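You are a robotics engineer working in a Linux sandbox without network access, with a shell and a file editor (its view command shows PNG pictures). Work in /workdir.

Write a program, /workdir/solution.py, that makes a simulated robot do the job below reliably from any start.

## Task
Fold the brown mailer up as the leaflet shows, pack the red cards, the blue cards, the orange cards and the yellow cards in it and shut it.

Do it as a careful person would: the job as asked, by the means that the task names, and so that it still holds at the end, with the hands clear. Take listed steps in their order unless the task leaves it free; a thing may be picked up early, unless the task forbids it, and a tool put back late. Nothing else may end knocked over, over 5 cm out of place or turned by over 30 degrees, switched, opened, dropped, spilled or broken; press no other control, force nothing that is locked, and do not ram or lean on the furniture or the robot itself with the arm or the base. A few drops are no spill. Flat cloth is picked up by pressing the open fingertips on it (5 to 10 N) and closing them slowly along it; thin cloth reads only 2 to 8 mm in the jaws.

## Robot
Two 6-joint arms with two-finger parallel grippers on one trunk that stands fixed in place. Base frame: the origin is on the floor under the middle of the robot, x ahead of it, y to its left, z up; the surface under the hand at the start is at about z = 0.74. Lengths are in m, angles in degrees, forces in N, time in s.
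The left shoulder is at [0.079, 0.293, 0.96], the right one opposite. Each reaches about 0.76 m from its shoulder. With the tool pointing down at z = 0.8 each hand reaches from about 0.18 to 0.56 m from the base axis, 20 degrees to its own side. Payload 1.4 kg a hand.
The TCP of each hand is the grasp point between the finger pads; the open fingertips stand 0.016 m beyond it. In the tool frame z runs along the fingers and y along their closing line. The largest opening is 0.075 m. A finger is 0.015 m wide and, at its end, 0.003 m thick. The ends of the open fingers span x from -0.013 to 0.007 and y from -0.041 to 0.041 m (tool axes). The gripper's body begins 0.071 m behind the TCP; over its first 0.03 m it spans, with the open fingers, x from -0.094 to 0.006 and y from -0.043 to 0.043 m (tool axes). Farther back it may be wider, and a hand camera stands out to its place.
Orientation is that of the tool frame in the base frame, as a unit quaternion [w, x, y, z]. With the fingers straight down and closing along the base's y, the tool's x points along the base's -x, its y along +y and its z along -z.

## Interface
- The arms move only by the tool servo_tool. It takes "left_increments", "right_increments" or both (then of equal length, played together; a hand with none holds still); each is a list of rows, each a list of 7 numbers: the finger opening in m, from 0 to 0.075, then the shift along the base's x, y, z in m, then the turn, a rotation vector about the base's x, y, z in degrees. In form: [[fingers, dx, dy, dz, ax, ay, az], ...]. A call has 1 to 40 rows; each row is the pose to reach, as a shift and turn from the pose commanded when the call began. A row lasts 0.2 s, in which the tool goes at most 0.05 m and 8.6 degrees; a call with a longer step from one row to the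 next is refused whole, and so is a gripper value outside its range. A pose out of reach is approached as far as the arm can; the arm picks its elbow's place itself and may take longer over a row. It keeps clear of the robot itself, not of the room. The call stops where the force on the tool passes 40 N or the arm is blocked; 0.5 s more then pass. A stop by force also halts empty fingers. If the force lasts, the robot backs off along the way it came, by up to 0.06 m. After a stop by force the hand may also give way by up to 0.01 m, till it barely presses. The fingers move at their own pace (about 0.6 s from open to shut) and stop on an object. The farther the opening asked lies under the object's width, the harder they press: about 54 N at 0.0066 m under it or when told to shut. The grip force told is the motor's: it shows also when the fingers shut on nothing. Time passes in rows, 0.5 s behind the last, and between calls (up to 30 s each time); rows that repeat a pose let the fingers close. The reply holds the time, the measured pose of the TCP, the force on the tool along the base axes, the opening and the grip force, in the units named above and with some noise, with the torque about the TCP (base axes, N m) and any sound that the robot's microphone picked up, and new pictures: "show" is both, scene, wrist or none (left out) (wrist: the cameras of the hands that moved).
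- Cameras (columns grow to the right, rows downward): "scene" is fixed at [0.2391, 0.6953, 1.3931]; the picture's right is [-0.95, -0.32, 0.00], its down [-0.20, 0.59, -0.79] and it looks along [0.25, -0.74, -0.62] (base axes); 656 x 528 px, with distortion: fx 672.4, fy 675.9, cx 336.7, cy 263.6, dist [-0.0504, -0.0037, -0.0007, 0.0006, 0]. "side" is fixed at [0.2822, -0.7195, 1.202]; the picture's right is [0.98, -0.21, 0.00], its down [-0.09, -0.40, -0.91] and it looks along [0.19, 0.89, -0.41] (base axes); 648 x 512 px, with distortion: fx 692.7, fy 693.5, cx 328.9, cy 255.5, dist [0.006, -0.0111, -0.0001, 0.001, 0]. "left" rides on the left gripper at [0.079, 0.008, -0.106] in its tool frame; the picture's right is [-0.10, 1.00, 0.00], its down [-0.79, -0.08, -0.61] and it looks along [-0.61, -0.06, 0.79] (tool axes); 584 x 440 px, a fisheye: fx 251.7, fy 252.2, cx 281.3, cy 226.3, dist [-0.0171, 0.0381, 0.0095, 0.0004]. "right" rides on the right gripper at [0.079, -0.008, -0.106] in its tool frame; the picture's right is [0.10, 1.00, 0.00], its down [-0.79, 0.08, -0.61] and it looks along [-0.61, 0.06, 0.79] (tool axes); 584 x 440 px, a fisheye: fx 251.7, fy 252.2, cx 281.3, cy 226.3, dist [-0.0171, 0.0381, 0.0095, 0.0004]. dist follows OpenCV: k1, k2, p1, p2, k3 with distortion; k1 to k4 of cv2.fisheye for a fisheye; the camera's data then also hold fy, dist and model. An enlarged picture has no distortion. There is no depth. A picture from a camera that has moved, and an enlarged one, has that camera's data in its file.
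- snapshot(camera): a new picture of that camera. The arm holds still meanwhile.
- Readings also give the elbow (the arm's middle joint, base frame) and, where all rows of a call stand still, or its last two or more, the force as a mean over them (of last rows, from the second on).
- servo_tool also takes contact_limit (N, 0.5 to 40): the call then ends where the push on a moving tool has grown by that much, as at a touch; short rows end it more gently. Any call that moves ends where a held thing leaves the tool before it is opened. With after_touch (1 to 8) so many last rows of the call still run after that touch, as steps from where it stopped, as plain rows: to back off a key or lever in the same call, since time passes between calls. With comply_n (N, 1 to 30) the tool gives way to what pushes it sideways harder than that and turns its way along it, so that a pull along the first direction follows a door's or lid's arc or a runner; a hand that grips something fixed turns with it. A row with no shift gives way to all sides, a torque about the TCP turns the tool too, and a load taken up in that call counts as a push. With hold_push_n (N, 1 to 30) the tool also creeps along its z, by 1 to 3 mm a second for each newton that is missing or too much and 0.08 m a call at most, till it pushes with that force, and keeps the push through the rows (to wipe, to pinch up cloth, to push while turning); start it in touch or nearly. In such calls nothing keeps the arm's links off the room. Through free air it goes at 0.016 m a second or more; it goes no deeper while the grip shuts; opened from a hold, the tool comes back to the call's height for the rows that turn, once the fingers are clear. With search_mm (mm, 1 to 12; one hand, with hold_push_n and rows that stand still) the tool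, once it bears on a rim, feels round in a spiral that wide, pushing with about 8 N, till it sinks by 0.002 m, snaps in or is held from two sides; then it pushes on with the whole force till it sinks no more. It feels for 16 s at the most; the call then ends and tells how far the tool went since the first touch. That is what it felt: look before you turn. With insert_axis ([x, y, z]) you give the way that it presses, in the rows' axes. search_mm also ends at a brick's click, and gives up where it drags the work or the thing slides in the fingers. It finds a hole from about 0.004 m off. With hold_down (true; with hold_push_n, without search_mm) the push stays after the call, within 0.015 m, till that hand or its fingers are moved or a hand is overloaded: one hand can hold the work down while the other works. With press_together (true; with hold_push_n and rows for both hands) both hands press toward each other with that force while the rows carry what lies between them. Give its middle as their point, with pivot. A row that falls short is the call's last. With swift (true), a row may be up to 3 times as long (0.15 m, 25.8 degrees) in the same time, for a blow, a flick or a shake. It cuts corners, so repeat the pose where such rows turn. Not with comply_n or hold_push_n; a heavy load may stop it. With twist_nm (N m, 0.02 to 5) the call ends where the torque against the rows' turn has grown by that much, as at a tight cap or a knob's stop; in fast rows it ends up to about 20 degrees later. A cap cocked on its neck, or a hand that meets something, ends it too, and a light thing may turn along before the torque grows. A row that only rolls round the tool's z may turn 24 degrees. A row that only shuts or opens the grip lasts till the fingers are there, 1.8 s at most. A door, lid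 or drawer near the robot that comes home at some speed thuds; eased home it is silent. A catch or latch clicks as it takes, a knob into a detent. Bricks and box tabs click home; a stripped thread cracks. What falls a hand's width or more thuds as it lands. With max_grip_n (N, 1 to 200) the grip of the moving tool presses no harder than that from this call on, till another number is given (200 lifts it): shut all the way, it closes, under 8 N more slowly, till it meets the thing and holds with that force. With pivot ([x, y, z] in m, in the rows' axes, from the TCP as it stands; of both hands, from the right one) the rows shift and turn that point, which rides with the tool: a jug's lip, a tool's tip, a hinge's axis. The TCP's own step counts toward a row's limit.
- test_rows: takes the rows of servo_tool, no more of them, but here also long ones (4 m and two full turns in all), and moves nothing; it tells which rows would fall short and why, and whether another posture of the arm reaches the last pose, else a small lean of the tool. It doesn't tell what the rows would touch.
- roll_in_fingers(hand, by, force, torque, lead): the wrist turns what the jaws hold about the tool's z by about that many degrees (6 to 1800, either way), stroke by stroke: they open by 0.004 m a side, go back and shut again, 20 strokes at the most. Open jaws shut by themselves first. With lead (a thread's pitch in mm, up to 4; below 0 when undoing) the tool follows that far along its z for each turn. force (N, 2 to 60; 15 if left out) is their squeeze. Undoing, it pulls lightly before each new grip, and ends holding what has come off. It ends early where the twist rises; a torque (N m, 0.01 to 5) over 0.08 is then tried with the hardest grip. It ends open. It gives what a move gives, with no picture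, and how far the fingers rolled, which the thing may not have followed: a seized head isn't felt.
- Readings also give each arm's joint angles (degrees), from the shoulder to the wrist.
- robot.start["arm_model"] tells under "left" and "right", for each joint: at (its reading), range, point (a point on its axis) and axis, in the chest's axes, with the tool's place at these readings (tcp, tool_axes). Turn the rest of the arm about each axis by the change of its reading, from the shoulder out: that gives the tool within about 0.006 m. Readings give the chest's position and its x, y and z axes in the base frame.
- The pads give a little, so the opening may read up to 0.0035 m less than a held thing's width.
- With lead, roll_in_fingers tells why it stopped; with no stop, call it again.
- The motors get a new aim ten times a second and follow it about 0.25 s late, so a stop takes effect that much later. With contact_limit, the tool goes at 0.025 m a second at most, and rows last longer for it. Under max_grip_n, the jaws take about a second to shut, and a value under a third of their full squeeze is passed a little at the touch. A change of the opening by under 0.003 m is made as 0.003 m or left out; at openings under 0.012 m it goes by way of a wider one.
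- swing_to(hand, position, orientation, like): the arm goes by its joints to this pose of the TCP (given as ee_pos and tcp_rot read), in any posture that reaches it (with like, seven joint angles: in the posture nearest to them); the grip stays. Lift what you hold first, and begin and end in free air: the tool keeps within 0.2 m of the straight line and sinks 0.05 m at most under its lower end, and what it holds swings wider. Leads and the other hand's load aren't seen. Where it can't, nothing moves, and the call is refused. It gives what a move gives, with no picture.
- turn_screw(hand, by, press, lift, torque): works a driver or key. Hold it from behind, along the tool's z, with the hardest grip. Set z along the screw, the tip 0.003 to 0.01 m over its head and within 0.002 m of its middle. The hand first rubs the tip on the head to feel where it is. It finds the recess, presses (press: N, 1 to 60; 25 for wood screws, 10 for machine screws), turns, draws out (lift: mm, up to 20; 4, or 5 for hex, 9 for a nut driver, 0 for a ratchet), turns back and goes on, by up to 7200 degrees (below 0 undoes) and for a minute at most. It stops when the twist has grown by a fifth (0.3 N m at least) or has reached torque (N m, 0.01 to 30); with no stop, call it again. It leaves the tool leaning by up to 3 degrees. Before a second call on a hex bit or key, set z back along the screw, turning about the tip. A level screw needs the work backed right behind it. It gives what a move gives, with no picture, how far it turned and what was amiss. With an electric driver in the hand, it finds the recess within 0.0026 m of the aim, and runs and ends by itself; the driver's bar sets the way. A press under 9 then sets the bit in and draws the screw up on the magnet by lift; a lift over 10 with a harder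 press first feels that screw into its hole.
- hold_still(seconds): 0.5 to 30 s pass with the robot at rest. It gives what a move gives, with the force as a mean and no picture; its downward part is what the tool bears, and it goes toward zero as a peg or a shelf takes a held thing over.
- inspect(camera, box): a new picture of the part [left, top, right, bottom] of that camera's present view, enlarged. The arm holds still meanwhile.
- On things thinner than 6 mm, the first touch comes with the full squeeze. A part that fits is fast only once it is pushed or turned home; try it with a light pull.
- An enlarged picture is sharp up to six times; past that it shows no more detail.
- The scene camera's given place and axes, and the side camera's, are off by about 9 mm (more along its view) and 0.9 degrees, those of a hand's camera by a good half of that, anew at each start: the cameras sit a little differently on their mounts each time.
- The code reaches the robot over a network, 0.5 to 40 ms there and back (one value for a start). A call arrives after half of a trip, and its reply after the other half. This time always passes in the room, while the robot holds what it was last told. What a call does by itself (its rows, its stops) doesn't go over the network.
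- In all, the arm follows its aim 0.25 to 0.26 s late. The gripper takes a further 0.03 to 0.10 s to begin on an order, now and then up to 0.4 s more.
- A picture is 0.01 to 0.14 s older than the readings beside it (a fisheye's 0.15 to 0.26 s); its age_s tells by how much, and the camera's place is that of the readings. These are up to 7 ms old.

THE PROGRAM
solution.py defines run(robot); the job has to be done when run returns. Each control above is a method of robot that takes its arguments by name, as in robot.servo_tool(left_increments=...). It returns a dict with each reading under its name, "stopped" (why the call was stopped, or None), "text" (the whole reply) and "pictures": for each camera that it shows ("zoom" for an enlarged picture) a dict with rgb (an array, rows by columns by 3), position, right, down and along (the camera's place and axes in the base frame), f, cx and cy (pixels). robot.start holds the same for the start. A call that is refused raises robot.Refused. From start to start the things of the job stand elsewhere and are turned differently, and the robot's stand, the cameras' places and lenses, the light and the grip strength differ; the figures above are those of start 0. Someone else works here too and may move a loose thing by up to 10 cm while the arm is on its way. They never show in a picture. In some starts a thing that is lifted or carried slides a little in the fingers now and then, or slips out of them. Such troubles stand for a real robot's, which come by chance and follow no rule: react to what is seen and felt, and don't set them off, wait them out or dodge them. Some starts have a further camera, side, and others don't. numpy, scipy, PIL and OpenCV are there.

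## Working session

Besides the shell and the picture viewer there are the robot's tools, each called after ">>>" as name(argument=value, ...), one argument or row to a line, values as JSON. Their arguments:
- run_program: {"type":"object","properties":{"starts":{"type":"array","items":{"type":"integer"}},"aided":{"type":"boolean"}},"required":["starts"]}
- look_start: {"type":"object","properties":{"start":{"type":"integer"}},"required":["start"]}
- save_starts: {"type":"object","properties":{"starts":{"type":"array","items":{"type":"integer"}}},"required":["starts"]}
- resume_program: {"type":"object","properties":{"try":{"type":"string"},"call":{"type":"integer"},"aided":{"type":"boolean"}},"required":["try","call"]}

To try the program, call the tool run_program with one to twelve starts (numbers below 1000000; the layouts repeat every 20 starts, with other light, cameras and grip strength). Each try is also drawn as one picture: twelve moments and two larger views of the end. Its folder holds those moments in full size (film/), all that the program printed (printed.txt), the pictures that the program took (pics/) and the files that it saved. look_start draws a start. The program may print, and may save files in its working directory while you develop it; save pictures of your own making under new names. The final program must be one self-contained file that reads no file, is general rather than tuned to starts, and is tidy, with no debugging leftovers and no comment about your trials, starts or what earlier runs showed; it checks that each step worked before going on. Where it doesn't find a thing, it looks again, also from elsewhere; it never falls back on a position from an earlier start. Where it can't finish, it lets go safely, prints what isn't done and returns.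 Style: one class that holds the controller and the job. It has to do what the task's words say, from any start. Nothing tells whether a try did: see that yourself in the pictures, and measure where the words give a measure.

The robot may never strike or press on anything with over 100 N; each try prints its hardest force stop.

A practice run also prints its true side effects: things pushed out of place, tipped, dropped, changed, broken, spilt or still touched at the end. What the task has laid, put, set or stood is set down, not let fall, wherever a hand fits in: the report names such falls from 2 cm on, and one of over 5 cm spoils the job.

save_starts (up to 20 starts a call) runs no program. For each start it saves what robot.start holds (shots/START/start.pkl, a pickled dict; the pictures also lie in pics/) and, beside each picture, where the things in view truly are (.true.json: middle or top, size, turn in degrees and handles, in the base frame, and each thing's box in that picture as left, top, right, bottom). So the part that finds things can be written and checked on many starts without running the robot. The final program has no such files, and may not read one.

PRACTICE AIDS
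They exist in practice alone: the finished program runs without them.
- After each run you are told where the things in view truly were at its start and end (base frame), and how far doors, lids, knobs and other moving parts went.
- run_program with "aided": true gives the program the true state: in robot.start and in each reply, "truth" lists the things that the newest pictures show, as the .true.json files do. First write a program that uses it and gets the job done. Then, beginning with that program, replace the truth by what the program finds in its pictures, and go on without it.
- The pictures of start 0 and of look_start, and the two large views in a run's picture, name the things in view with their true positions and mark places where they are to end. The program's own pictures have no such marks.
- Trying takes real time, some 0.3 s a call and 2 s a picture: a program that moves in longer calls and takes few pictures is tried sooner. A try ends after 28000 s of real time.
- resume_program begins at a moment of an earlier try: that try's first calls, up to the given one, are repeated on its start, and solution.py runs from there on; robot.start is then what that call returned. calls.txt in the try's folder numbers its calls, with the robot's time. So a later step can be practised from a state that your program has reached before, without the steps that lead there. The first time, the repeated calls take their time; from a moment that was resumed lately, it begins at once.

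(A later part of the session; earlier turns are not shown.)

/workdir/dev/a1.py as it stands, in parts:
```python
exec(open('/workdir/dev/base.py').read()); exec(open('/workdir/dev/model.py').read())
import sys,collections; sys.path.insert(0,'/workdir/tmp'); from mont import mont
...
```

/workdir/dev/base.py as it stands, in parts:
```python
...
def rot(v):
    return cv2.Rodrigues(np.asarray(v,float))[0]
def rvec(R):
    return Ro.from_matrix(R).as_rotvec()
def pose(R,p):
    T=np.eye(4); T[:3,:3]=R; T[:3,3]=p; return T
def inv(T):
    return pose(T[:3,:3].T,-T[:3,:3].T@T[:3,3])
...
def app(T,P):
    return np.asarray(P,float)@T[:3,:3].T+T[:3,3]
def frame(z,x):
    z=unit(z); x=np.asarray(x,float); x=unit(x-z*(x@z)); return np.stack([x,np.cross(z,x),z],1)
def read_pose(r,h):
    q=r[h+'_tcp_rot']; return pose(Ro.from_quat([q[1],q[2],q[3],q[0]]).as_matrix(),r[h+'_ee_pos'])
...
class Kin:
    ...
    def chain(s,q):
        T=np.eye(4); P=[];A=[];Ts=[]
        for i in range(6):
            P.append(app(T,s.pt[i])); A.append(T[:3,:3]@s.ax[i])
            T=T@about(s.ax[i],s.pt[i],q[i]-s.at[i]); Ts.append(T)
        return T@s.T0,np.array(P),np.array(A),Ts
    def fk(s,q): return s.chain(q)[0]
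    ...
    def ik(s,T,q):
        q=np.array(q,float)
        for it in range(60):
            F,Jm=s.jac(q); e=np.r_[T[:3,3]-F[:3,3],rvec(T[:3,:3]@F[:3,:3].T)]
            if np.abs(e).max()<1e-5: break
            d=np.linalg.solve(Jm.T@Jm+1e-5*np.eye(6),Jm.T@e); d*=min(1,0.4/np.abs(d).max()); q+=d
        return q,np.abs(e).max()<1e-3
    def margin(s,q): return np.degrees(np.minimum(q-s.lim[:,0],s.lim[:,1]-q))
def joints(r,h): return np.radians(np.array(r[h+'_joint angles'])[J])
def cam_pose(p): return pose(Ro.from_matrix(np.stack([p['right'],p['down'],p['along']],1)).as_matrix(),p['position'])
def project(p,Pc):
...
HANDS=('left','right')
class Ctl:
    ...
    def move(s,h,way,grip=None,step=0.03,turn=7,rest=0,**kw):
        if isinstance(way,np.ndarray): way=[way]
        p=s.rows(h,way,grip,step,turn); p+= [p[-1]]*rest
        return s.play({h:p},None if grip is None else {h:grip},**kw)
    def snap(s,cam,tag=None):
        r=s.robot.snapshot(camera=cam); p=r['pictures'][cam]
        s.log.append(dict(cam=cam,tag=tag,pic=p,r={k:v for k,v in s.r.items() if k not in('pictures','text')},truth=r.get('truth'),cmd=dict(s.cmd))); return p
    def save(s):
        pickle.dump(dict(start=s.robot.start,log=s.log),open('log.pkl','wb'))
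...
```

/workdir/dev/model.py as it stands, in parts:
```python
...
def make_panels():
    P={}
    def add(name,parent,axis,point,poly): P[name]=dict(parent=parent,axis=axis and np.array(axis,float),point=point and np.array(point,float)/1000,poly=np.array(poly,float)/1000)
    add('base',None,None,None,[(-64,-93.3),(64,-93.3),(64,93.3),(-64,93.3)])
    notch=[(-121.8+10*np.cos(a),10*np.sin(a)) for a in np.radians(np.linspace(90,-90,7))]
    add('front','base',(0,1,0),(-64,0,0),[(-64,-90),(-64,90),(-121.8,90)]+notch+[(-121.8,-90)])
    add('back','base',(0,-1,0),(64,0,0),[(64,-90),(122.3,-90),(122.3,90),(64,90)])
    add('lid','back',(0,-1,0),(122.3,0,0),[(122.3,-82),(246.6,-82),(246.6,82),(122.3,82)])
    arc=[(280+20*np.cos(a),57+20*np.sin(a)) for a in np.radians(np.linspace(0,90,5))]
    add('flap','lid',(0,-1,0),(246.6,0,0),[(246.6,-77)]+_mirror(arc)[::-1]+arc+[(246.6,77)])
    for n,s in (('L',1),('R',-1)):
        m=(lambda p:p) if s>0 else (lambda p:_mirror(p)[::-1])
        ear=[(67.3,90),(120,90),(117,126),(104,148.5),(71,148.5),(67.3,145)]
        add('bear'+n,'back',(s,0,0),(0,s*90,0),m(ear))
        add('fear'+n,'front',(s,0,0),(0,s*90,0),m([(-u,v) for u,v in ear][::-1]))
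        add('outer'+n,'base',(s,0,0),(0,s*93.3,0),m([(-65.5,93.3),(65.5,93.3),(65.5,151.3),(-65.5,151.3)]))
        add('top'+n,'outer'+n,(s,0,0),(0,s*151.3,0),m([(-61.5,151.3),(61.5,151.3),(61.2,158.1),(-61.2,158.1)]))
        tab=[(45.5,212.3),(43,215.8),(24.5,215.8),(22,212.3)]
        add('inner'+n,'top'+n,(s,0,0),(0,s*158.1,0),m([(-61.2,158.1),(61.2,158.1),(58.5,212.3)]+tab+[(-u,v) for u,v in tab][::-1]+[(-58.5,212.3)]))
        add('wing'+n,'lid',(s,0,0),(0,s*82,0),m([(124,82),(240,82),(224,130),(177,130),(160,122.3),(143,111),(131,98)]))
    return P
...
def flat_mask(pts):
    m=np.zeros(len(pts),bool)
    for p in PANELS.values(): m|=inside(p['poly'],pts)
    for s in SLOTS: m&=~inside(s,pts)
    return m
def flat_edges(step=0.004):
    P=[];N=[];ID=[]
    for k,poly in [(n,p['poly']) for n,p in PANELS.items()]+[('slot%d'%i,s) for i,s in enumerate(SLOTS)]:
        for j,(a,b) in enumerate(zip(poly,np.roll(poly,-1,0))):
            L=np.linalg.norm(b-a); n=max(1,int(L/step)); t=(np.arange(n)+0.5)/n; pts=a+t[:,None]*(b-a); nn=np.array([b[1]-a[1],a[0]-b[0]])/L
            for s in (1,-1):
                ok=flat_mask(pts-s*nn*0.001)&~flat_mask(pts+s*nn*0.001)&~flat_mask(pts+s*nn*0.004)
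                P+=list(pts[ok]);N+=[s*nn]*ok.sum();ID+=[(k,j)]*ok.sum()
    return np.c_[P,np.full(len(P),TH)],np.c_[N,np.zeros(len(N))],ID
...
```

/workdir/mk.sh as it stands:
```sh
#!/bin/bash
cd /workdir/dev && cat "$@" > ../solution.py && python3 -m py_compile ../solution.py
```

View /workdir/tmp/m1.png

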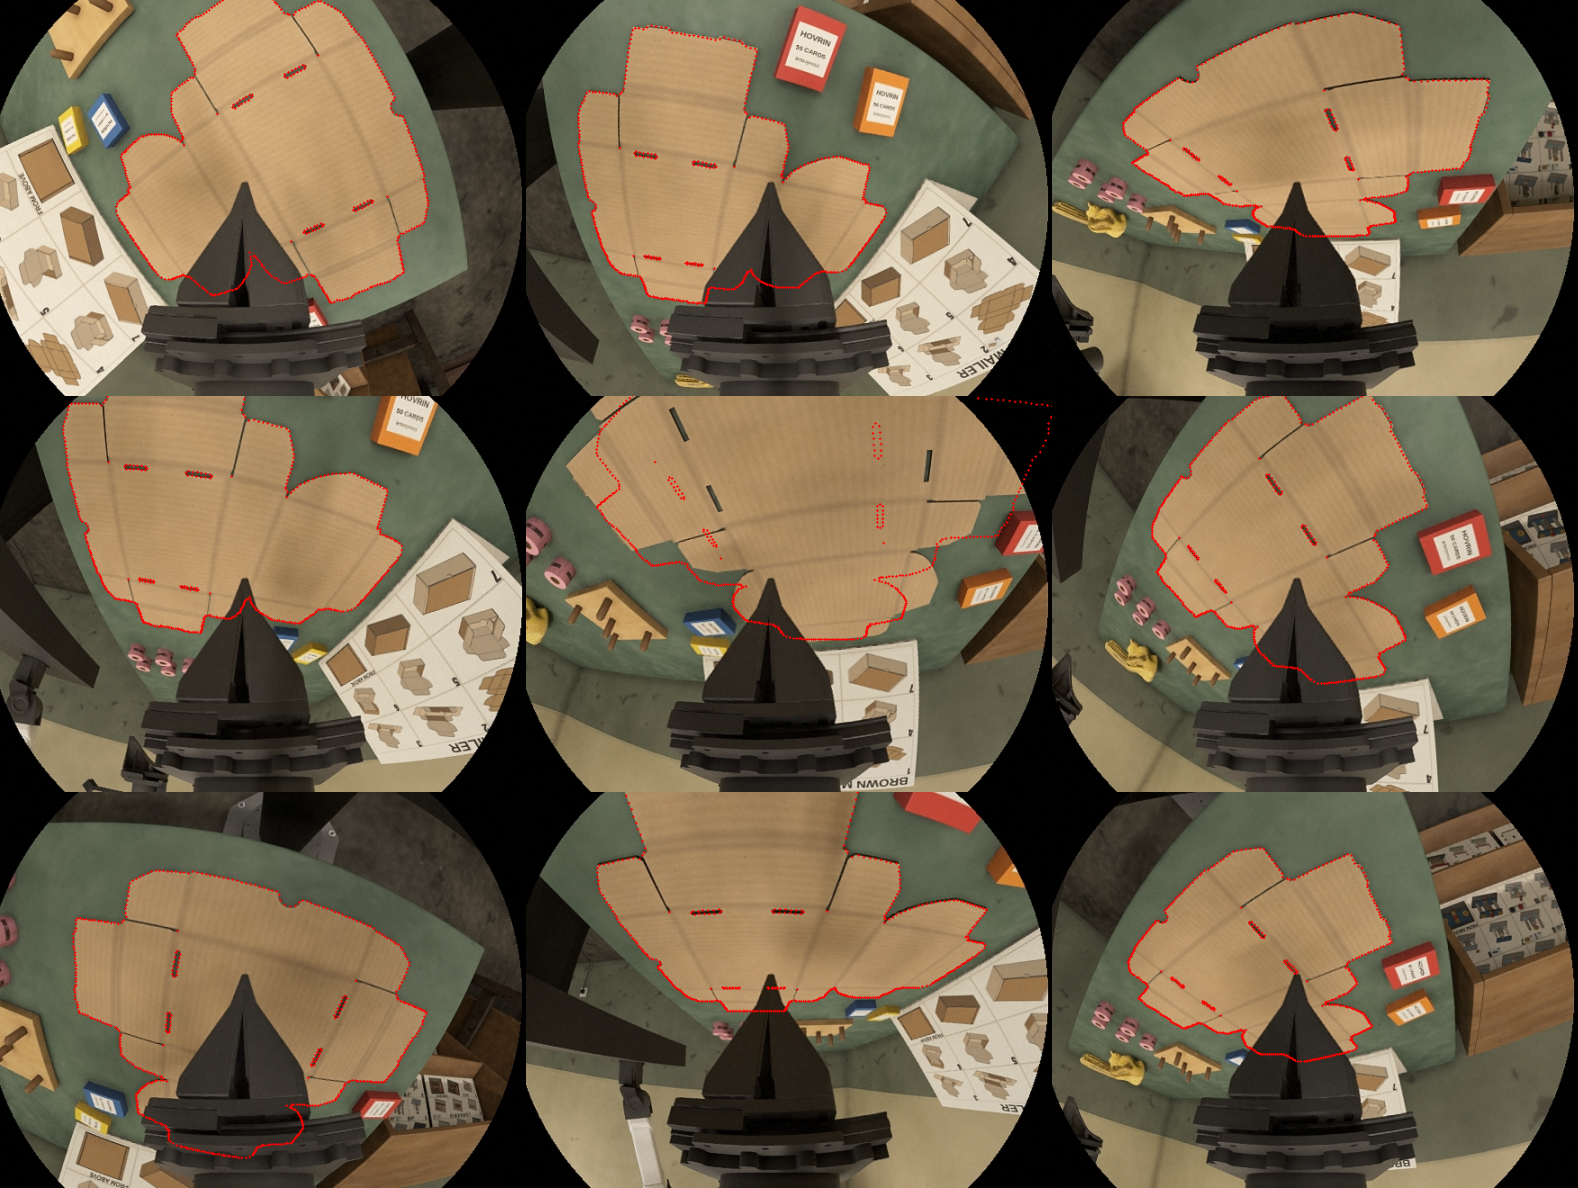

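```bash
cd /workdir && python3 - <<'E'
s=open('dev/model.py').read()
s=s.replace("(280+20*np.cos(a),57+20*np.sin(a))","(278+20*np.cos(a),57+20*np.sin(a))").replace("-121.8+10*np.cos(a),10*np.sin(a)","-121.7+11*np.cos(a),11*np.sin(a)").replace("121.8","121.7")
s=s.replace("tab=[(45.5,212.3),(43,215.8),(24.5,215.8),(22,212.3)]","tab=[(46,213.2),(43.5,216.6),(24,216.6),(21.5,213.2)]").replace("212.3","213.2")
s=s.replace("ok=flat_mask(pts-s*nn*0.001)","ok=(np.abs(pts[:,1])<0.214)&flat_mask(pts-s*nn*0.001)")
s=s.replace("(104,148.5),(71,148.5)","(104,148.7),(71,148.7)")
open('dev/model.py','w').write(s)
E
python3 dev/a1.py | tail -1 | cut -c1-200
cat > dev/a2.py <<'E'
exec(open('/workdir/dev/base.py').read())
from scipy.optimize import least_squares
res=pickle.load(open('/workdir/tmp/a1.pkl','rb'))
COM=[None,0.5,0.5,0.5,0.5,0.5]
def grav(k,q):
    T,P,A,Ts=k.chain(q)
    com=[P[1],(P[1]+P[2])/2,(P[2]+P[3])/2,(P[3]+P[4])/2,(P[4]+P[5])/2,app(T,[-0.035,0,-0.10])]; m=[0.2,1.47,0.98,0.47,0.40,0.75]
    return np.array([sum(A[i]@np.cross(com[j]-P[i],[0,0,-9.81*m[j]]) for j in range(i,6)) for i in range(6)])
def se(x): return pose(rot(x[3:]),x[:3])
for s in res:
    D=pickle.load(open(f'/workdir/runs/004_start{s}/log.pkl','rb'))
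    E={h:[e for e in res[s] if e['cam']==h and e['n']>170] for h in HANDS}; K={h:Kin(D['start'],h) for h in HANDS}
    for h in HANDS:
        for e in E[h]:
            e['q']=joints(e['r'],h); e['T']=read_pose(e['r'],h); e['q'],_=K[h].ik(e['T'],e['q']); e['g']=grav(K[h],e['q']); e['mount']=inv(e['T'])@e['C']
    for mode in ('off','off+grav','off+grav+play'):
        def resid(x,full=False):
            out=[];M=E['left'][0]['M']@se([x[0],x[1],0,0,0,x[2]]); TT=[]
            for a,h in enumerate(HANDS):
                y=x[3+a*24:27+a*24]
                for e in E[h]:
                    q=e['q']+y[:6]+y[6:12]*e['g']*('grav' in mode)+y[18:24]*np.tanh(e['g']/0.05)*('play' in mode)
                    T=K[h].fk(q); C=T@e['mount']@se(y[12:18]); Ct=M@inv(e['X']); tip=inv(e['mount'])[:3,3]
                    out.append(np.r_[(app(C,tip)-app(Ct,tip))*1000,np.degrees(rvec(C[:3,:3]@Ct[:3,:3].T))*3]); TT.append((T[:3,3]-e['T'][:3,3])*1000)
            if full: return np.array(out),np.array(TT)
            pr=np.r_[x[:3]/[0.0005,0.0005,0.005],np.concatenate([x[3+a*24:27+a*24]/np.r_[[0.05]*6,[0.05]*6,[0.006]*3,[0.015]*3,[0.02]*6] for a in range(2)])]
            return np.r_[np.ravel(out),pr]
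        x=least_squares(resid,np.zeros(51),loss='soft_l1',x_scale=0.01).x; o,TT=resid(x,True)
        print(s,mode,'rms',o.std(0).round(2))
        for a in range(2):
            y=x[3+a*24:27+a*24]; print('   off',np.degrees(y[:6]).round(2),'c',np.degrees(y[6:12]).round(2),'mount',(y[12:15]*1000).round(1),np.degrees(y[15:18]).round(2),'play',np.degrees(y[18:]).round(2))
    print('tcp err mean',TT[:len(E['left'])].mean(0),TT[len(E['left']):].mean(0), 'g', np.mean([e['g'] for e in E['left']],0),np.std([e['g'] for e in E['left']],0))
E
python3 dev/a2.py
```

```text
back.0:-0.17 back.1:-0.45 back.2:-0.12 bearL.1:0.19 bearL.2:-0.09 bearL.3:0.36 bearL.4:0.12 bearR.0:0.06 bearR.1:0.33 bearR.2:-0.09 bearR.3:0.18 fearL.0:-0.06 fearL.1:0.24 fearL.2:-0.22 fearL.3:0.01 f
14 off rms [0.9  1.49 1.36 0.43 0.58 0.68]
   off [-0.58  0.05  1.02  2.15  0.05  0.62] c [ 0.  0. -0.  0.  0.  0.] mount [ 3.6 -3.1  7.4] [-0.31  0.12 -0.16] play [ 0. -0. -0. -0.  0.  0.]
   off [ 0.09 -0.03  0.89  1.36  0.92  2.28] c [ 0. -0. -0.  0. -0. -0.] mount [-1.   2.5 -7.1] [-0.05 -0.09  0.19] play [0. 0. 0. 0. 0. 0.]
14 off+grav rms [0.61 1.36 1.25 0.45 0.42 0.66]
   off [-0.5  -0.26 -0.29  2.07  0.08  0.68] c [ 0.    0.01  0.28  0.36 -0.11 -0.16] mount [ 3.6 -3.7  8.1] [-0.31  0.14 -0.15] play [-0. -0.  0. -0. -0.  0.]
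   off [ 0.12 -1.12  0.51  1.33  0.9   2.34] c [-0.    0.07  0.13  0.43  0.36  0.55] mount [-1.   1.7 -6.1] [-0.1  -0.16  0.15] play [0. 0. 0. 0. 0. 0.]
14 off+grav+play rms [0.6  1.33 1.24 0.46 0.42 0.66]
   off [-0.49 -0.23 -0.14  2.03  0.06  0.68] c [-0.    0.01  0.26  0.24  0.33 -0.01] mount [ 3.6 -3.6  8. ] [-0.3   0.14 -0.15] play [ 0.   -0.04 -0.02  0.08 -0.08 -0.03]
   off [ 0.13 -1.01  0.54  1.29  0.9   2.35] c [ 0.    0.07  0.11  0.36 -0.68 -0.2 ] mount [-1.   1.7 -6.1] [-0.08 -0.17  0.15] play [-0.   -0.15  0.09  0.07  0.22  0.12]
tcp err mean [-9.726  10.95   -3.7584] [-9.2935 -6.4648 -2.8604] g [ 0.     10.5049  5.1968  0.3321  0.0802 -0.006 ] [0.     1.9178 0.3274 0.2998 0.1536 0.0143]
5 off rms [0.97 1.39 0.9  0.5  0.64 0.62]
   off [ 0.1   0.21  0.76 -0.91  0.32 -0.4 ] c [ 0. -0. -0.  0. -0.  0.] mount [ 4.4 -1.6  5.8] [-0.42  0.19 -0.02] play [-0. -0. -0.  0. -0.  0.]
   off [-0.69  0.31 -0.03  0.8  -0.77 -0.51] c [ 0.  0.  0.  0. -0.  0.] mount [-3.1  2.  -6.5] [-0.16 -0.22 -0.1 ] play [0. 0. 0. 0. 0. 0.]
5 off+grav rms [0.68 1.16 0.82 0.46 0.31 0.61]
   off [ 0.09 -0.56 -0.35 -0.72  0.44 -0.35] c [-0.    0.04  0.22  0.53  0.37 -2.48] mount [ 4.2 -3.   7.3] [-0.35  0.06 -0.09] play [ 0.  0. -0. -0. -0. -0.]
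   off [-0.68  0.06 -0.53  0.85 -0.76 -0.53] c [0.   0.01 0.07 0.57 0.18 0.6 ] mount [-3.1  1.2 -5.6] [-0.12 -0.22 -0.1 ] play [0. 0. 0. 0. 0. 0.]
5 off+grav+play rms [0.64 1.14 0.84 0.46 0.29 0.59]
   off [ 0.09 -0.47 -0.43 -0.76  0.43 -0.39] c [-0.    0.04  0.25  0.63  0.41 -0.24] mount [ 4.3 -2.9  7.3] [-0.34  0.07 -0.09] play [ 0.   -0.07 -0.07 -0.07 -0.   -0.43]
   off [-0.69  0.04 -0.38  0.8  -0.81 -0.52] c [ 0.    0.01  0.05  0.49 -0.93 -0.1 ] mount [-3.1  1.2 -5.8] [-0.06 -0.25 -0.12] play [ 0.    0.01 -0.06  0.1   0.25  0.06]
tcp err mean [-0.2398  1.3807 -2.6908] [-0.8232 -3.8446 -0.746 ] g [ 0.     10.076   4.8391  0.0921  0.0179 -0.004 ] [0.     1.5406 0.5502 0.4521 0.1668 0.0171]
2 off rms [0.85 1.39 0.78 0.57 0.56 0.41]
   off [ 0.09 -0.01  0.45  0.16  0.04 -2.42] c [ 0.  0. -0.  0. -0. -0.] mount [-2.5  1.4 -2.1] [ 0.15 -0.03  0.34] play [-0.  0. -0.  0.  0. -0.]
   off [-1.    0.61 -0.17  0.89 -2.23 -1.45] c [ 0.  0.  0.  0.  0. -0.] mount [ 2.6  1.3 -9.9] [ 0.02  0.04 -0.25] play [0. 0. 0. 0. 0. 0.]
2 off+grav rms [0.73 1.19 0.72 0.37 0.35 0.38]
   off [ 0.11 -0.88 -0.05  0.12  0.06 -2.32] c [-0.    0.04  0.11  0.68  0.78  0.36] mount [-2.4 -0.1 -0.6] [ 0.17 -0.06  0.3 ] play [ 0. -0.  0.  0. -0.  0.]
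   off [-0.97  0.12 -0.77  0.97 -2.27 -1.49] c [-0.    0.02  0.13  0.48  0.81  0.77] mount [ 2.5  0.5 -8.6] [ 0.03  0.02 -0.29] play [0. 0. 0. 0. 0. 0.]
2 off+grav+play rms [0.69 1.17 0.72 0.37 0.3  0.38]
   off [ 0.11 -0.75  0.04  0.1   0.08 -2.32] c [-0.    0.04  0.1   0.51  0.16  0.06] mount [-2.5 -0.1 -0.7] [ 0.16 -0.07  0.29] play [ 0.   -0.12  0.01  0.13  0.13  0.08]
   off [-0.96  0.1  -0.59  0.94 -2.28 -1.48] c [-0.    0.02  0.11  0.32  0.07 -0.08] mount [ 2.4  0.5 -8.6] [ 0.03 -0.01 -0.31] play [ 0.    0.02 -0.09  0.13  0.14  0.16]
tcp err mean [-2.5879  2.9774 -0.3093] [-3.206  -2.4928 -1.5989] g [ 0.     10.5182  5.2386  0.4501  0.0773 -0.0072] [0.     1.9815 0.3433 0.3411 0.1634 0.0171]
```

```bash
cd /workdir && cat > dev/cal.py <<'E'
from scipy.optimize import least_squares
def grav(k,q):
    T,P,A,Ts=k.chain(q)
    com=np.array([P[1],(P[1]+P[2])/2,(P[2]+P[3])/2,(P[3]+P[4])/2,(P[4]+P[5])/2,app(T,[-0.035,0,-0.10])]); m=np.array([0.2,1.47,0.98,0.47,0.40,0.75])*9.81
    out=np.zeros(6)
    for i in range(6):
        d=((com[i:]-P[i])*m[i:,None]).sum(0); out[i]=A[i][1]*d[0]-A[i][0]*d[1]
    return out
def se(x): return pose(rot(x[3:]),x[:3])
SAG=np.radians([0,0.04,0.14,0.5,0.5,0.5])
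TIP=np.array([-0.003,0,0.016])
class Ctl2(Ctl):
    def setup(s,cal): s.cal=cal
    def true_q(s,h,q): return q+s.cal[h][:6]+(SAG+s.cal[h][6:12])*grav(s.kin[h],q)
    def true(s,h):
        q,_=s.kin[h].ik(s.T(h),s.q(h)); return s.kin[h].fk(s.true_q(h,q))
    def to_cmd(s,h,way):
        k=s.kin[h]; q=s.q(h); out=[]
        for T in way:
            q,ok=k.ik(T,q); m=k.margin(q)
            if not ok or m.min()<0: print('IK',h,ok,m.round(0),T[:3,3])
            qr=q-(s.true_q(h,q)-q); out.append(k.fk(qr))
        return out
    def go(s,h,way,**kw):
        if isinstance(way,np.ndarray): way=[way]
        return s.move(h,s.to_cmd(h,way),**kw)
    def tool(s,tip,z,x,pt=TIP):
        R=frame(z,x); return s.M@pose(R,np.array(tip)/1000-R@pt)
    def tip(s,h,pt=TIP): return app(inv(s.M)@s.true(h),pt)*1000
    def st(s,h,tag=''):
        print(tag,h[0],'tip',s.tip(h).round(1),'lag',((s.cmd[h][:3,3]-s.T(h)[:3,3])*1000).round(1),'F',s.r.get(h+'_mean force',s.r[h+'_wrist_force']),'t',s.r['t'])
    def truth(s,cams=('scene',),tag=''):
        A={}
        for c in cams:
            s.snap(c,tag)
            for t in s.log[-1]['truth'] or []:
                if 'now' in t: A[t['name'][13:]]=t['now']
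                if t['name']=='brown mailer': A['pose']=(t['centre'],t['yaw'],t['tilt'])
        print(tag,'TRUTH',{k:v for k,v in A.items() if k=='pose' or abs(v)>0.5}); return A
    def zoom(s,cam,uvw,half,tag=''):
        p=s.robot.start['pictures'][cam] if cam in s.robot.start['pictures'] else s.snap(cam)
        P=app(inv(cam_pose(p))@s.M,np.array(uvw)/1000); u=project(p,P); r=half/1000*p['f']/P[2]; h,w=p['rgb'].shape[:2]
        r=s.robot.inspect(camera=cam,box=[int(max(0,u[0]-r)),int(max(0,u[1]-r*0.8)),int(min(w,u[0]+r)),int(min(h,u[1]+r*0.8))])
        A={t['name'][13:]:t['now'] for t in r.get('truth',[]) if 'now' in t and abs(t['now'])>0.5}
        for t in r.get('truth',[]):
            if t['name']=='brown mailer': A['pose']=(t['centre'],t['yaw'],t['tilt'])
        print(tag,'Z',A); return A
def sd(a): return np.sin(np.radians(a))
def cd(a): return np.cos(np.radians(a))
E
cat > dev/a3.py <<'E'
exec(open('/workdir/dev/base.py').read()); exec(open('/workdir/dev/cal.py').read())
res=pickle.load(open('/workdir/tmp/a1.pkl','rb')); out={}
for s in res:
    D=pickle.load(open(f'/workdir/runs/004_start{s}/log.pkl','rb'))
    E={h:[e for e in res[s] if e['cam']==h] for h in HANDS}; K={h:Kin(D['start'],h) for h in HANDS}
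    for h in HANDS:
        qp=None
        for e in E[h]:
            e['q']=joints(e['r'],h); e['T']=read_pose(e['r'],h); e['q'],_=K[h].ik(e['T'],e['q']); e['g']=grav(K[h],e['q']); e['mount']=inv(e['T'])@e['C']
            e['dir']=np.zeros(6) if qp is None else np.tanh((e['q']-qp)/0.02); qp=e['q']
        E[h]=[e for e in E[h] if e['n']>170]
    def resid(x,full=False):
        out=[];M=E['left'][0]['M']@se([x[0],x[1],0,0,0,x[2]])
        for a,h in enumerate(HANDS):
            y=x[3+a*24:27+a*24]
            for e in E[h]:
                q=e['q']+y[:6]+(SAG+y[6:12])*e['g']+y[18:24]*e['dir']
                T=K[h].fk(q); C=T@e['mount']@se(y[12:18]); Ct=M@inv(e['X']); tip=inv(e['mount'])[:3,3]
                out.append(np.r_[(app(C,tip)-app(Ct,tip))*1000,np.degrees(rvec(C[:3,:3]@Ct[:3,:3].T))*3])
        if full: return np.array(out),M
        pr=np.r_[x[:3]/[0.0005,0.0005,0.005],np.concatenate([x[3+a*24:27+a*24]/np.r_[[0.05]*6,[0.001,0.002,0.003,0.005,0.005,0.005],[0.006]*3,[0.015]*3,[0.02]*6] for a in range(2)])]
        return np.r_[np.ravel(out),pr]
    x=least_squares(resid,np.zeros(51),loss='soft_l1',x_scale=0.01).x; o,M=resid(x,True)
    print(s,'rms',o.std(0).round(2))
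    for a in range(2):
        y=x[3+a*24:27+a*24]; print('   off',np.degrees(y[:6]).round(2),'c',np.degrees(y[6:12]+SAG).round(2),'mount',(y[12:15]*1000).round(1),np.degrees(y[15:18]).round(2),'dir',np.degrees(y[18:]).round(2))
    out[s]=dict(M=M,left=x[3:27],right=x[27:51],start={k:v for k,v in D['start'].items()})
pickle.dump(out,open('/workdir/dev/cal.pkl','wb'))
print(E['left'][0]['mount'],E['right'][0]['mount'])
E
python3 dev/a3.py
cat > dev/e2.py <<'E'
def run(robot):
    c=Ctl2(robot); K=pickle.load(open('/workdir/dev/cal.pkl','rb'))[14]; c.setup(K); c.M=K['M']
    zl=[0,-sd(30),-cd(30)]; xl=[-1,0,0]
    c.go('left',[c.tool([20,80,120],zl,xl),c.tool([20,80,10],zl,xl)],grip=0,rest=2); c.st('left')
    for w in (4,0,-4,-8,-12):
        c.go('left',c.tool([20,80,w],zl,xl),step=0.004,rest=3); c.st('left',w)
    zr=[sd(25),0,-cd(25)]; xr=[0,-1,0]; v=-50
    c.go('right',[c.tool([-100,-200,140],zr,xr),c.tool([-132,v,60],zr,xr),c.tool([-132,v,8],zr,xr)],grip=0,rest=2); c.st('right')
    for w in (2,0,-2,-4):
        c.go('right',c.tool([-132,v,w],zr,xr),step=0.004,rest=3); c.st('right',w)
    c.go('right',c.tool([-118,v,-1],zr,xr),step=0.003,rest=3); c.st('right','push'); c.snap('right')
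    for a0,a1 in ((0,15),(15,30),(30,60),(60,90)):
        c.go('right',[c.tool([-64-(54-a/9)*cd(a)-3*sd(a),v,(54-a/9)*sd(a)],zr,xr) for a in np.arange(a0+3,a1+1,3)],rest=2); c.st('right',a1); c.zoom('scene',[-80,-20,20],120,a1); c.snap('right')
    for a1 in (90,110,130):
        c.go('right',[c.tool([-64-45*cd(a)-4*sd(a),v,45*sd(a)-4*cd(a)],zr,xr) for a in np.arange(80,a1+1,5)],rest=2); c.st('right',a1); c.zoom('scene',[-80,-20,20],120,a1)
        c.go('right',[c.tool([-64-45*cd(a)-4*sd(a),v,45*sd(a)-4*cd(a)],zr,xr) for a in np.arange(a1,14,-5)],rest=2); c.zoom('scene',[-80,-20,20],120,'rel')
        robot.hold_still(seconds=8); c.zoom('scene',[-80,-20,20],120,'later')
    c.save()
E
./mk.sh base.py cal.py e2.py
```

```text
14 rms [0.61 1.28 1.23 0.49 0.43 0.61]
   off [-0.58 -0.26 -0.26  2.14  0.04  0.62] c [0.   0.03 0.22 0.44 0.48 0.49] mount [ 3.7 -3.6  7.8] [-0.29  0.13 -0.16] dir [-0.08 -0.06 -0.03 -0.04  0.1  -0.04]
   off [ 0.07 -1.02  0.17  1.39  0.87  2.27] c [0.   0.08 0.15 0.47 0.42 0.5 ] mount [-1.   2.  -6.1] [-0.12 -0.16  0.15] dir [-0.09 -0.05  0.03  0.04 -0.07  0.04]
5 rms [0.55 0.93 0.77 0.45 0.32 0.6 ]
   off [ 0.13 -0.04 -0.54 -0.74  0.46 -0.33] c [-0.    0.01  0.24  0.45  0.48  0.47] mount [ 4.1 -2.7  6.7] [-0.38  0.08 -0.08] dir [-0.15  0.07 -0.02 -0.02 -0.01 -0.06]
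   off [-0.69  0.16 -0.56  0.85 -0.76 -0.52] c [0.   0.01 0.07 0.56 0.38 0.5 ] mount [-3.   1.2 -6. ] [-0.15 -0.23 -0.1 ] dir [-0.12  0.    0.01  0.04 -0.06 -0.03]
2 rms [0.46 0.92 0.66 0.36 0.34 0.39]
   off [ 0.09 -0.04 -0.62  0.11  0.06 -2.4 ] c [0.   0.01 0.15 0.47 0.63 0.49] mount [-2.3  0.9 -2.3] [ 0.14 -0.08  0.29] dir [-0.17  0.02  0.04  0.   -0.06 -0.07]
   off [-1.    0.22 -1.    0.99 -2.26 -1.46] c [-0.    0.03  0.14  0.48  0.52  0.51] mount [ 2.5  0.7 -8.8] [-0.    0.02 -0.28] dir [-0.14 -0.04  0.   -0.01 -0.07  0.  ]
[[-0.097  -0.7867 -0.6097  0.0791]
 [ 0.9953 -0.0756 -0.0608  0.0075]
 [ 0.0018 -0.6127  0.7903 -0.1078]
 [ 0.      0.      0.      1.    ]] [[ 0.0996 -0.786  -0.6101  0.0797]
 [ 0.995   0.0784  0.0614 -0.0088]
 [-0.0004 -0.6132  0.7899 -0.1056]
 [ 0.      0.      0.      1.    ]]
```

>>> run_program(
  starts=[14],
  aided=true,
)

```text
start 14: the program ran to its end; ended at 83 s after 43 calls; force stops 0; side effects: mailer is still touched; picture: runs/005_start14/film.png
truly, at the start (base frame, m): brown mailer middle [0.387, -0.012, 0.741], turned -91.0 degrees; red cards middle [0.493, 0.213, 0.749], turned 0.0 degrees; brown mailer inside top [0.391, -0.012, 0.743], turned -91.0 degrees; blue cards middle [0.595, -0.2, 0.749], turned 2.0 degrees; orange cards middle [0.585, 0.191, 0.749], turned 10.0 degrees; yellow cards middle [0.673, -0.243, 0.749], turned -17.0 degrees; pink ticket roll middle [0.288, -0.433, 0.755], turned -65.0 degrees; pink ticket roll middle [0.36, -0.432, 0.755], turned -15.0 degrees; pink ticket roll middle [0.422, -0.388, 0.755], turned 10.0 degrees; pink ticket roll middle [0.284, -0.36, 0.755], turned -90.0 degrees; pink ticket roll middle [0.356, -0.358, 0.755], turned -40.0 degrees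; peg stand middle [0.547, -0.39, 0.767], turned -90.0 degrees; brown mailer right inner wall middle [0.384, -0.198, 0.741], turned to 0.0 degrees (shut 90.0, open 0.0); brown mailer left inner wall middle [0.391, 0.175, 0.741], turned to 0.0 degrees (shut 90.0, open 0.0); brown mailer right wall top middle [0.385, -0.167, 0.741], turned to 0.0 degrees (shut 90.0, open 0.0); brown mailer left wall top middle [0.39, 0.143, 0.741], turned to 0.0 degrees (shut 90.0, open 0.0)
truly, at the end (base frame, m): brown mailer middle [0.389, -0.014, 0.741], turned -91.0 degrees; red cards middle [0.493, 0.213, 0.749], turned 0.0 degrees; brown mailer inside top [0.393, -0.014, 0.743], turned -91.0 degrees; blue cards middle [0.595, -0.2, 0.749], turned 2.0 degrees; orange cards middle [0.585, 0.191, 0.749], turned 10.0 degrees; yellow cards middle [0.673, -0.243, 0.749], turned -17.0 degrees; brown mailer left outer wall middle [0.391, 0.108, 0.741], turned to 0.0 degrees (shut 90.0, open 0.0); brown mailer left wall top middle [0.392, 0.141, 0.741], turned to -0.0 degrees (shut 90.0, open 0.0); brown mailer left back ear middle [0.483, 0.102, 0.742], turned to 0.0 degrees (shut 90.0, open 0.0); brown mailer right front ear middle [0.295, -0.131, 0.742], turned to -0.0 degrees (shut 90.0, open 0.0); brown mailer left inner wall middle [0.393, 0.172, 0.741], turned to 0.0 degrees (shut 90.0, open 0.0); brown mailer left front ear middle [0.3, 0.106, 0.742], turned to -0.0 degrees (shut 90.0, open 0.0); brown mailer front wall middle [0.296, -0.012, 0.742], turned to 0.0 degrees (shut 90.0, open 0.0); brown mailer back wall middle [0.482, -0.016, 0.741], turned to -0.0 degrees (shut 90.0, open 0.0); brown mailer right outer wall middle [0.387, -0.137, 0.741], turned to -0.0 degrees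 (shut 90.0, open 0.0); brown mailer right wall top middle [0.386, -0.169, 0.741], turned to -0.0 degrees (shut 90.0, open 0.0)
truly, parts that move: brown mailer right inner wall turns from 90 (shut) to 0 (open) degrees: 0 at the start, 0 to 0 on the way, 0 at the end; brown mailer left inner wall turns from 90 (shut) to 0 (open) degrees: 0 at the start, 0 to 0 on the way, 0 at the end; brown mailer right wall top turns from 90 (shut) to 0 (open) degrees: 0 at the start, 0 to 0 on the way, -0 at the end; brown mailer left wall top turns from 90 (shut) to 0 (open) degrees: 0 at the start, 0 to 0 on the way, -0 at the end; brown mailer left outer wall turns from 90 (shut) to 0 (open) degrees: 0 at the start, 0 to 0 on the way, 0 at the end; brown mailer left back ear turns from 90 (shut) to 0 (open) degrees: 0 at the start, 0 to 0 on the way, 0 at the end; brown mailer left front ear turns from 90 (shut) to 0 (open) degrees: -0 at the start, -0 to -0 on the way, -0 at the end; brown mailer back wall turns from 90 (shut) to 0 (open) degrees: -0 at the start, -0 to -0 on the way, -0 at the end
 l tip [19.  82.  10.8] lag [ 0.7 -2.  -0.9] F [0.14, 0.13, 0.91] t 4.8
4 l tip [18.5 81.8  4.6] lag [ 1.2 -1.7 -0.7] F [-1.24, 0.13, 1.05] t 6.3
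0 l tip [18.9 81.7  1. ] lag [ 0.8 -1.6 -1.1] F [-2.05, 0.5, 0.83] t 7.9
-4 l tip [18.8 81.4 -0.1] lag [ 0.8 -1.3 -4. ] F [-2.59, 1.27, 2.79] t 9.4
-8 l tip [20.1 79.6 -0.8] lag [-0.4  0.3 -7.3] F [-2.57, 1.64, 3.41] t 11.0
-12 l tip [19.9 79.  -1.2] lag [ -0.2   0.8 -10.9] F [-1.64, 2.63, 5.81] t 12.5
 r tip [-126.4  -74.    72.7] lag [ -6.1  23.3 -65.7] F [0.0, -1.1, 0.9] t 17.1
2 r tip [-126.7  -71.3   68. ] lag [ -5.8  20.5 -67.1] F [-0.1, -1.11, 0.95] t 18.6
0 r tip [-126.9  -71.2   66.3] lag [ -5.6  20.4 -67.3] F [0.13, 0.18, 1.12] t 20.0
-2 r tip [-126.9  -71.1   64. ] lag [ -5.7  20.4 -67. ] F [0.08, 0.07, 0.97] t 21.3
-4 r tip [-126.7  -70.7   61.9] lag [ -5.8  19.9 -66.9] F [0.01, -0.37, 1.15] t 22.6
push r tip [-113.7  -72.9   62.7] lag [ -4.7  22.1 -64.6] F [-0.98, -1.1, 0.45] t 24.8
15 r tip [-110.9  -72.6   75.9] lag [ -4.8  21.9 -63.2] F [-0.44, 0.24, -1.58] t 26.8
15 Z {'pose': ([0.389, -0.014, 0.741], -91.0, 0)}
30 r tip [-106.2  -72.9   88.2] lag [ -3.5  22.3 -63.8] F [-0.47, 0.28, -1.6] t 28.9
30 Z {'pose': ([0.389, -0.014, 0.741], -91.0, 0)}
60 r tip [-85.4 -72.2 104.3] lag [ -5.3  21.8 -64.3] F [-1.77, -1.57, -0.82] t 31.9
60 Z {'pose': ([0.389, -0.014, 0.741], -91.0, 0)}
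90 r tip [-62.9 -74.  108.2] lag [ -4.6  23.7 -65.2] F [-0.77, 0.08, -0.33] t 35.0
90 Z {'pose': ([0.389, -0.014, 0.741], -91.0, 0)}
90 r tip [-62.6 -71.4 109.8] lag [ -5.9  21.2 -65.8] F [-1.78, -1.69, 0.12] t 36.6
90 Z {'pose': ([0.389, -0.014, 0.741], -91.0, 0)}
rel Z {'pose': ([0.389, -0.014, 0.741], -91.0, 0)}
later Z {'pose': ([0.389, -0.014, 0.741], -91.0, 0)}
110 r tip [-48.1 -71.4 107.9] lag [ -4.8  21.1 -65.3] F [-1.78, -1.98, -0.06] t 52.0
110 Z {'pose': ([0.389, -0.014, 0.741], -91.0, 0)}
rel Z {'pose': ([0.389, -0.014, 0.741], -91.0, 0)}
later Z {'pose': ([0.389, -0.014, 0.741], -91.0, 0)}
130 r tip [-33.8 -73.2 101.5] lag [ -4.9  23.  -65.4] F [-1.21, -1.06, 0.38] t 69.0
130 Z {'pose': ([0.389, -0.014, 0.741], -91.0, 0)}
rel Z {'pose': ([0.389, -0.014, 0.741], -91.0, 0)}
later Z {'pose': ([0.389, -0.014, 0.741], -91.0, 0)}
```

View /workdir/runs/005_start14/film.png

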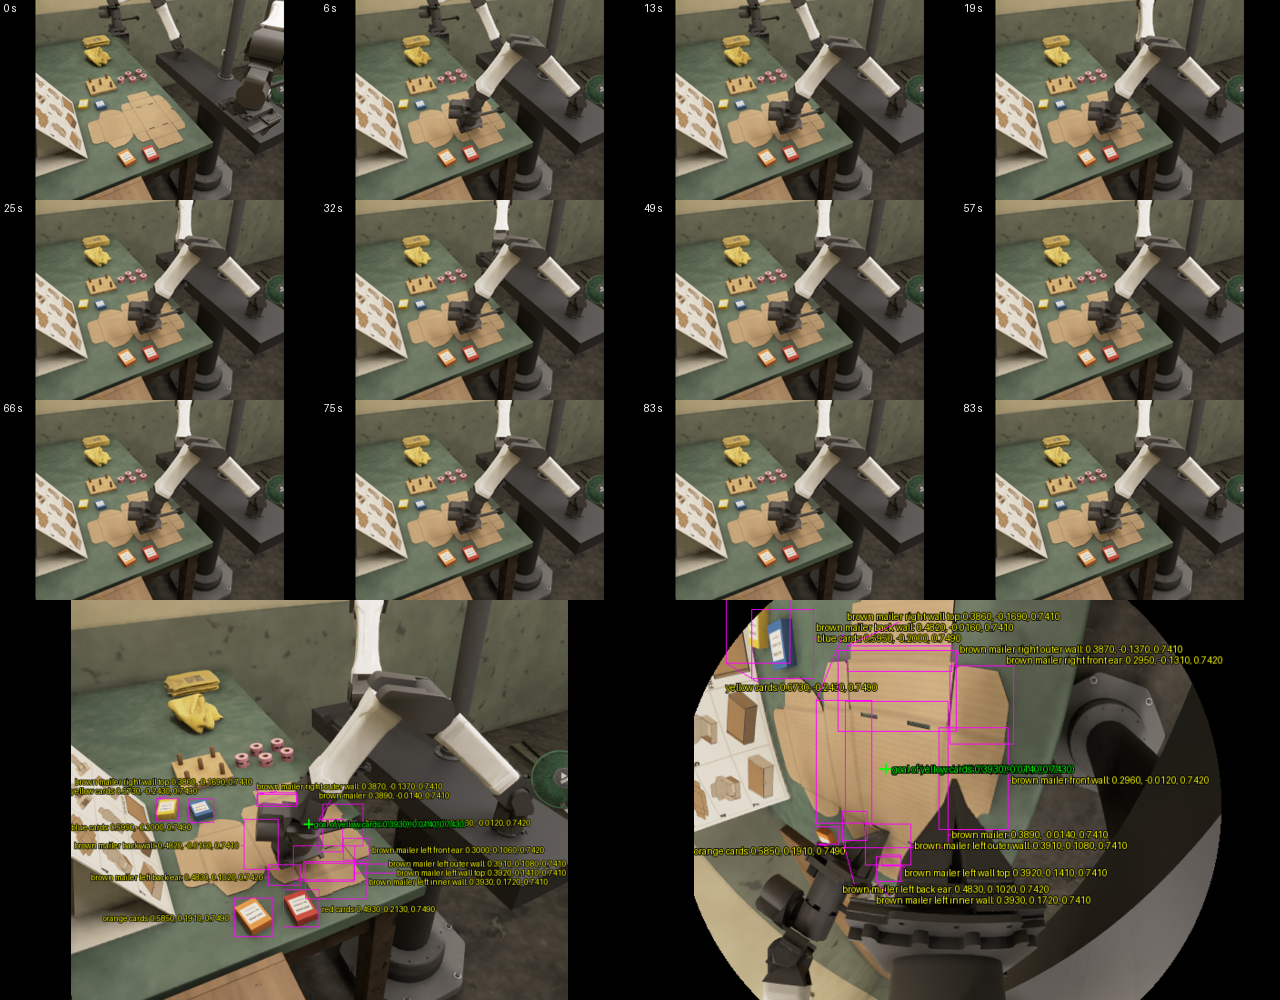

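```bash
cd /workdir && cat runs/005_start14/printed.txt | head -12; python3 -c "
import pickle
D=pickle.load(open('runs/005_start14/log.pkl','rb'))
print(D['log'][0]['r'])"
```

```text
 l tip [19.  82.  10.8] lag [ 0.7 -2.  -0.9] F [0.14, 0.13, 0.91] t 4.8
4 l tip [18.5 81.8  4.6] lag [ 1.2 -1.7 -0.7] F [-1.24, 0.13, 1.05] t 6.3
0 l tip [18.9 81.7  1. ] lag [ 0.8 -1.6 -1.1] F [-2.05, 0.5, 0.83] t 7.9
-4 l tip [18.8 81.4 -0.1] lag [ 0.8 -1.3 -4. ] F [-2.59, 1.27, 2.79] t 9.4
-8 l tip [20.1 79.6 -0.8] lag [-0.4  0.3 -7.3] F [-2.57, 1.64, 3.41] t 11.0
-12 l tip [19.9 79.  -1.2] lag [ -0.2   0.8 -10.9] F [-1.64, 2.63, 5.81] t 12.5
 r tip [-126.4  -74.    72.7] lag [ -6.1  23.3 -65.7] F [0.0, -1.1, 0.9] t 17.1
2 r tip [-126.7  -71.3   68. ] lag [ -5.8  20.5 -67.1] F [-0.1, -1.11, 0.95] t 18.6
0 r tip [-126.9  -71.2   66.3] lag [ -5.6  20.4 -67.3] F [0.13, 0.18, 1.12] t 20.0
-2 r tip [-126.9  -71.1   64. ] lag [ -5.7  20.4 -67. ] F [0.08, 0.07, 0.97] t 21.3
-4 r tip [-126.7  -70.7   61.9] lag [ -5.8  19.9 -66.9] F [0.01, -0.37, 1.15] t 22.6
push r tip [-113.7  -72.9   62.7] lag [ -4.7  22.1 -64.6] F [-0.98, -1.1, 0.45] t 24.8
{'stopped': None, 't': 24.8, 'left_ee_pos': [0.407, 0.0669, 0.757], 'left_tcp_rot': [0.019, 0.022, 0.96, -0.278], 'left_wrist_force': [-1.7, 1.4, 5.1], 'left_mean force': [-1.79, 1.69, 4.41], 'left_ft_torque': [0.0, 0.01, -0.03], 'left_grip_width': 0.0, 'left_finger_force': 38.2, 'left_joint angles': [20.6, 46.2, 0.0, 100.4, 19.4, 60.6, 21.7], 'left_elbow': [0.257, 0.226, 1.1431], 'right_ee_pos': [0.2611, -0.0752, 0.8189], 'right_tcp_rot': [-0.163, 0.696, -0.684, 0.148], 'right_wrist_force': [-1.7, 0.0, 0.5], 'right_mean force': [-0.98, -1.1, 0.45], 'right_ft_torque': [0.01, 0.0, -0.01], 'right_grip_width': 0.0, 'right_finger_force': 38.7, 'right_joint angles':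 [64.0, 16.0, 0.0, 130.6, 20.2, 111.9, -29.6], 'right_elbow': [0.1008, -0.217, 1.2141], "right joints allow a turn about the tool's z of": [160.0, -20.0], 'chest position': [-0.0001, 0.0001, 0.96], 'chest axes': [[1.0, 0.0, 0.0001], [0.0, 1.0, 0.0], [-0.0001, 0.0, 1.0]], 'truth': [{'name': 'brown mailer', 'centre': [0.389, -0.014, 0.741], 'size': [0.186, 0.128, 0.003], 'yaw': -91.0, 'tilt': 0, 'foot_top_z': [0.74, 0.743]}, {'name': 'red cards', 'centre': [0.493, 0.213, 0.749], 'size': [0.045, 0.068, 0.018], 'yaw': 0.0, 'tilt': 0, 'foot_top_z': [0.74, 0.758]}, {'name': 'brown mailer inside', 'top': [0.393, -0.014, 0.743], 'size': [0.142, 0.101], 'yaw': -91.0}, {'name': 'blue cards', 'centre': [0.595, -0.2, 0.749], 'size': [0.045, 0.068, 0.018], 'yaw': 2.0, 'tilt': 0, 'foot_top_z': [0.74, 0.758]}, {'name': 'orange cards', 'centre': [0.585, 0.191, 0.749], 'size': [0.045, 0.068, 0.018], 'yaw': 10.0, 'tilt': 0, 'foot_top_z': [0.74, 0.758]}, {'name': 'yellow cards', 'centre': [0.673, -0.243, 0.749], 'size': [0.045, 0.068, 0.018], 'yaw': -17.0, 'tilt': 0, 'foot_top_z': [0.74, 0.758]}, {'name': 'brown mailer left outer wall', 'centre': [0.391, 0.108, 0.742], 'moves': 'turns', 'axis': [1.0, -0.02, 0.0], 'pivot': [0.391, 0.079, 0.741], 'now': 0.0, 'shut_open': [90.0, 0.0]}, {'name': 'brown mailer left wall top', 'centre': [0.392, 0.141, 0.742], 'moves': 'turns', 'axis': [1.0, -0.02, 0.0], 'pivot': [0.392, 0.137, 0.742], 'now': -0.0, 'shut_open': [90.0, 0.0]}, {'name': 'brown mailer left back ear', 'centre': [0.483, 0.103, 0.742], 'handles': [[0.479, 0.126, 0.742]], 'moves': 'turns', 'axis': [1.0, -0.02, 0.0], 'pivot': [0.484, 0.074, 0.741], 'now': 0.0, 'shut_open': [90.0, 0.0]}, {'name': 'brown mailer right front ear', 'centre': [0.295, -0.131, 0.742], 'handles': [[0.299, -0.154,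 0.742]], 'moves': 'turns', 'axis': [-1.0, 0.02, 0.0], 'pivot': [0.294, -0.102, 0.742], 'now': 0.0, 'shut_open': [90.0, 0.0]}, {'name': 'brown mailer left inner wall', 'centre': [0.393, 0.173, 0.742], 'handles': [[0.393, 0.193, 0.742]], 'moves': 'turns', 'axis': [1.0, -0.02, 0.0], 'pivot': [0.392, 0.144, 0.742], 'now': -0.0, 'shut_open': [90.0, 0.0]}, {'name': 'brown mailer front wall', 'centre': [0.296, -0.012, 0.742], 'moves': 'turns', 'axis': [0.02, 1.0, 0.0], 'pivot': [0.325, -0.013, 0.741], 'now': 0.0, 'shut_open': [90.0, 0.0]}, {'name': 'brown mailer left front ear', 'centre': [0.299, 0.106, 0.742], 'handles': [[0.304, 0.129, 0.742]], 'moves': 'turns', 'axis': [1.0, -0.02, 0.0], 'pivot': [0.297, 0.078, 0.742], 'now': 0.0, 'shut_open': [90.0, 0.0]}, {'name': 'brown mailer back wall', 'centre': [0.482, -0.016, 0.741], 'moves': 'turns', 'axis': [-0.02, -1.0, 0.0], 'pivot': [0.453, -0.015, 0.741], 'now': -0.0, 'shut_open': [90.0, 0.0]}, {'name': 'brown mailer right outer wall', 'centre': [0.387, -0.137, 0.742], 'moves': 'turns', 'axis': [-1.0, 0.02, 0.0], 'pivot': [0.387, -0.107, 0.742], 'now': 0.0, 'shut_open': [90.0, 0.0]}, {'name': 'brown mailer right wall top', 'centre': [0.386, -0.169, 0.742], 'moves': 'turns', 'axis': [-1.0, 0.02, 0.0], 'pivot': [0.386, -0.165, 0.742], 'now': -0.0, 'shut_open': [90.0, 0.0]}]}
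```

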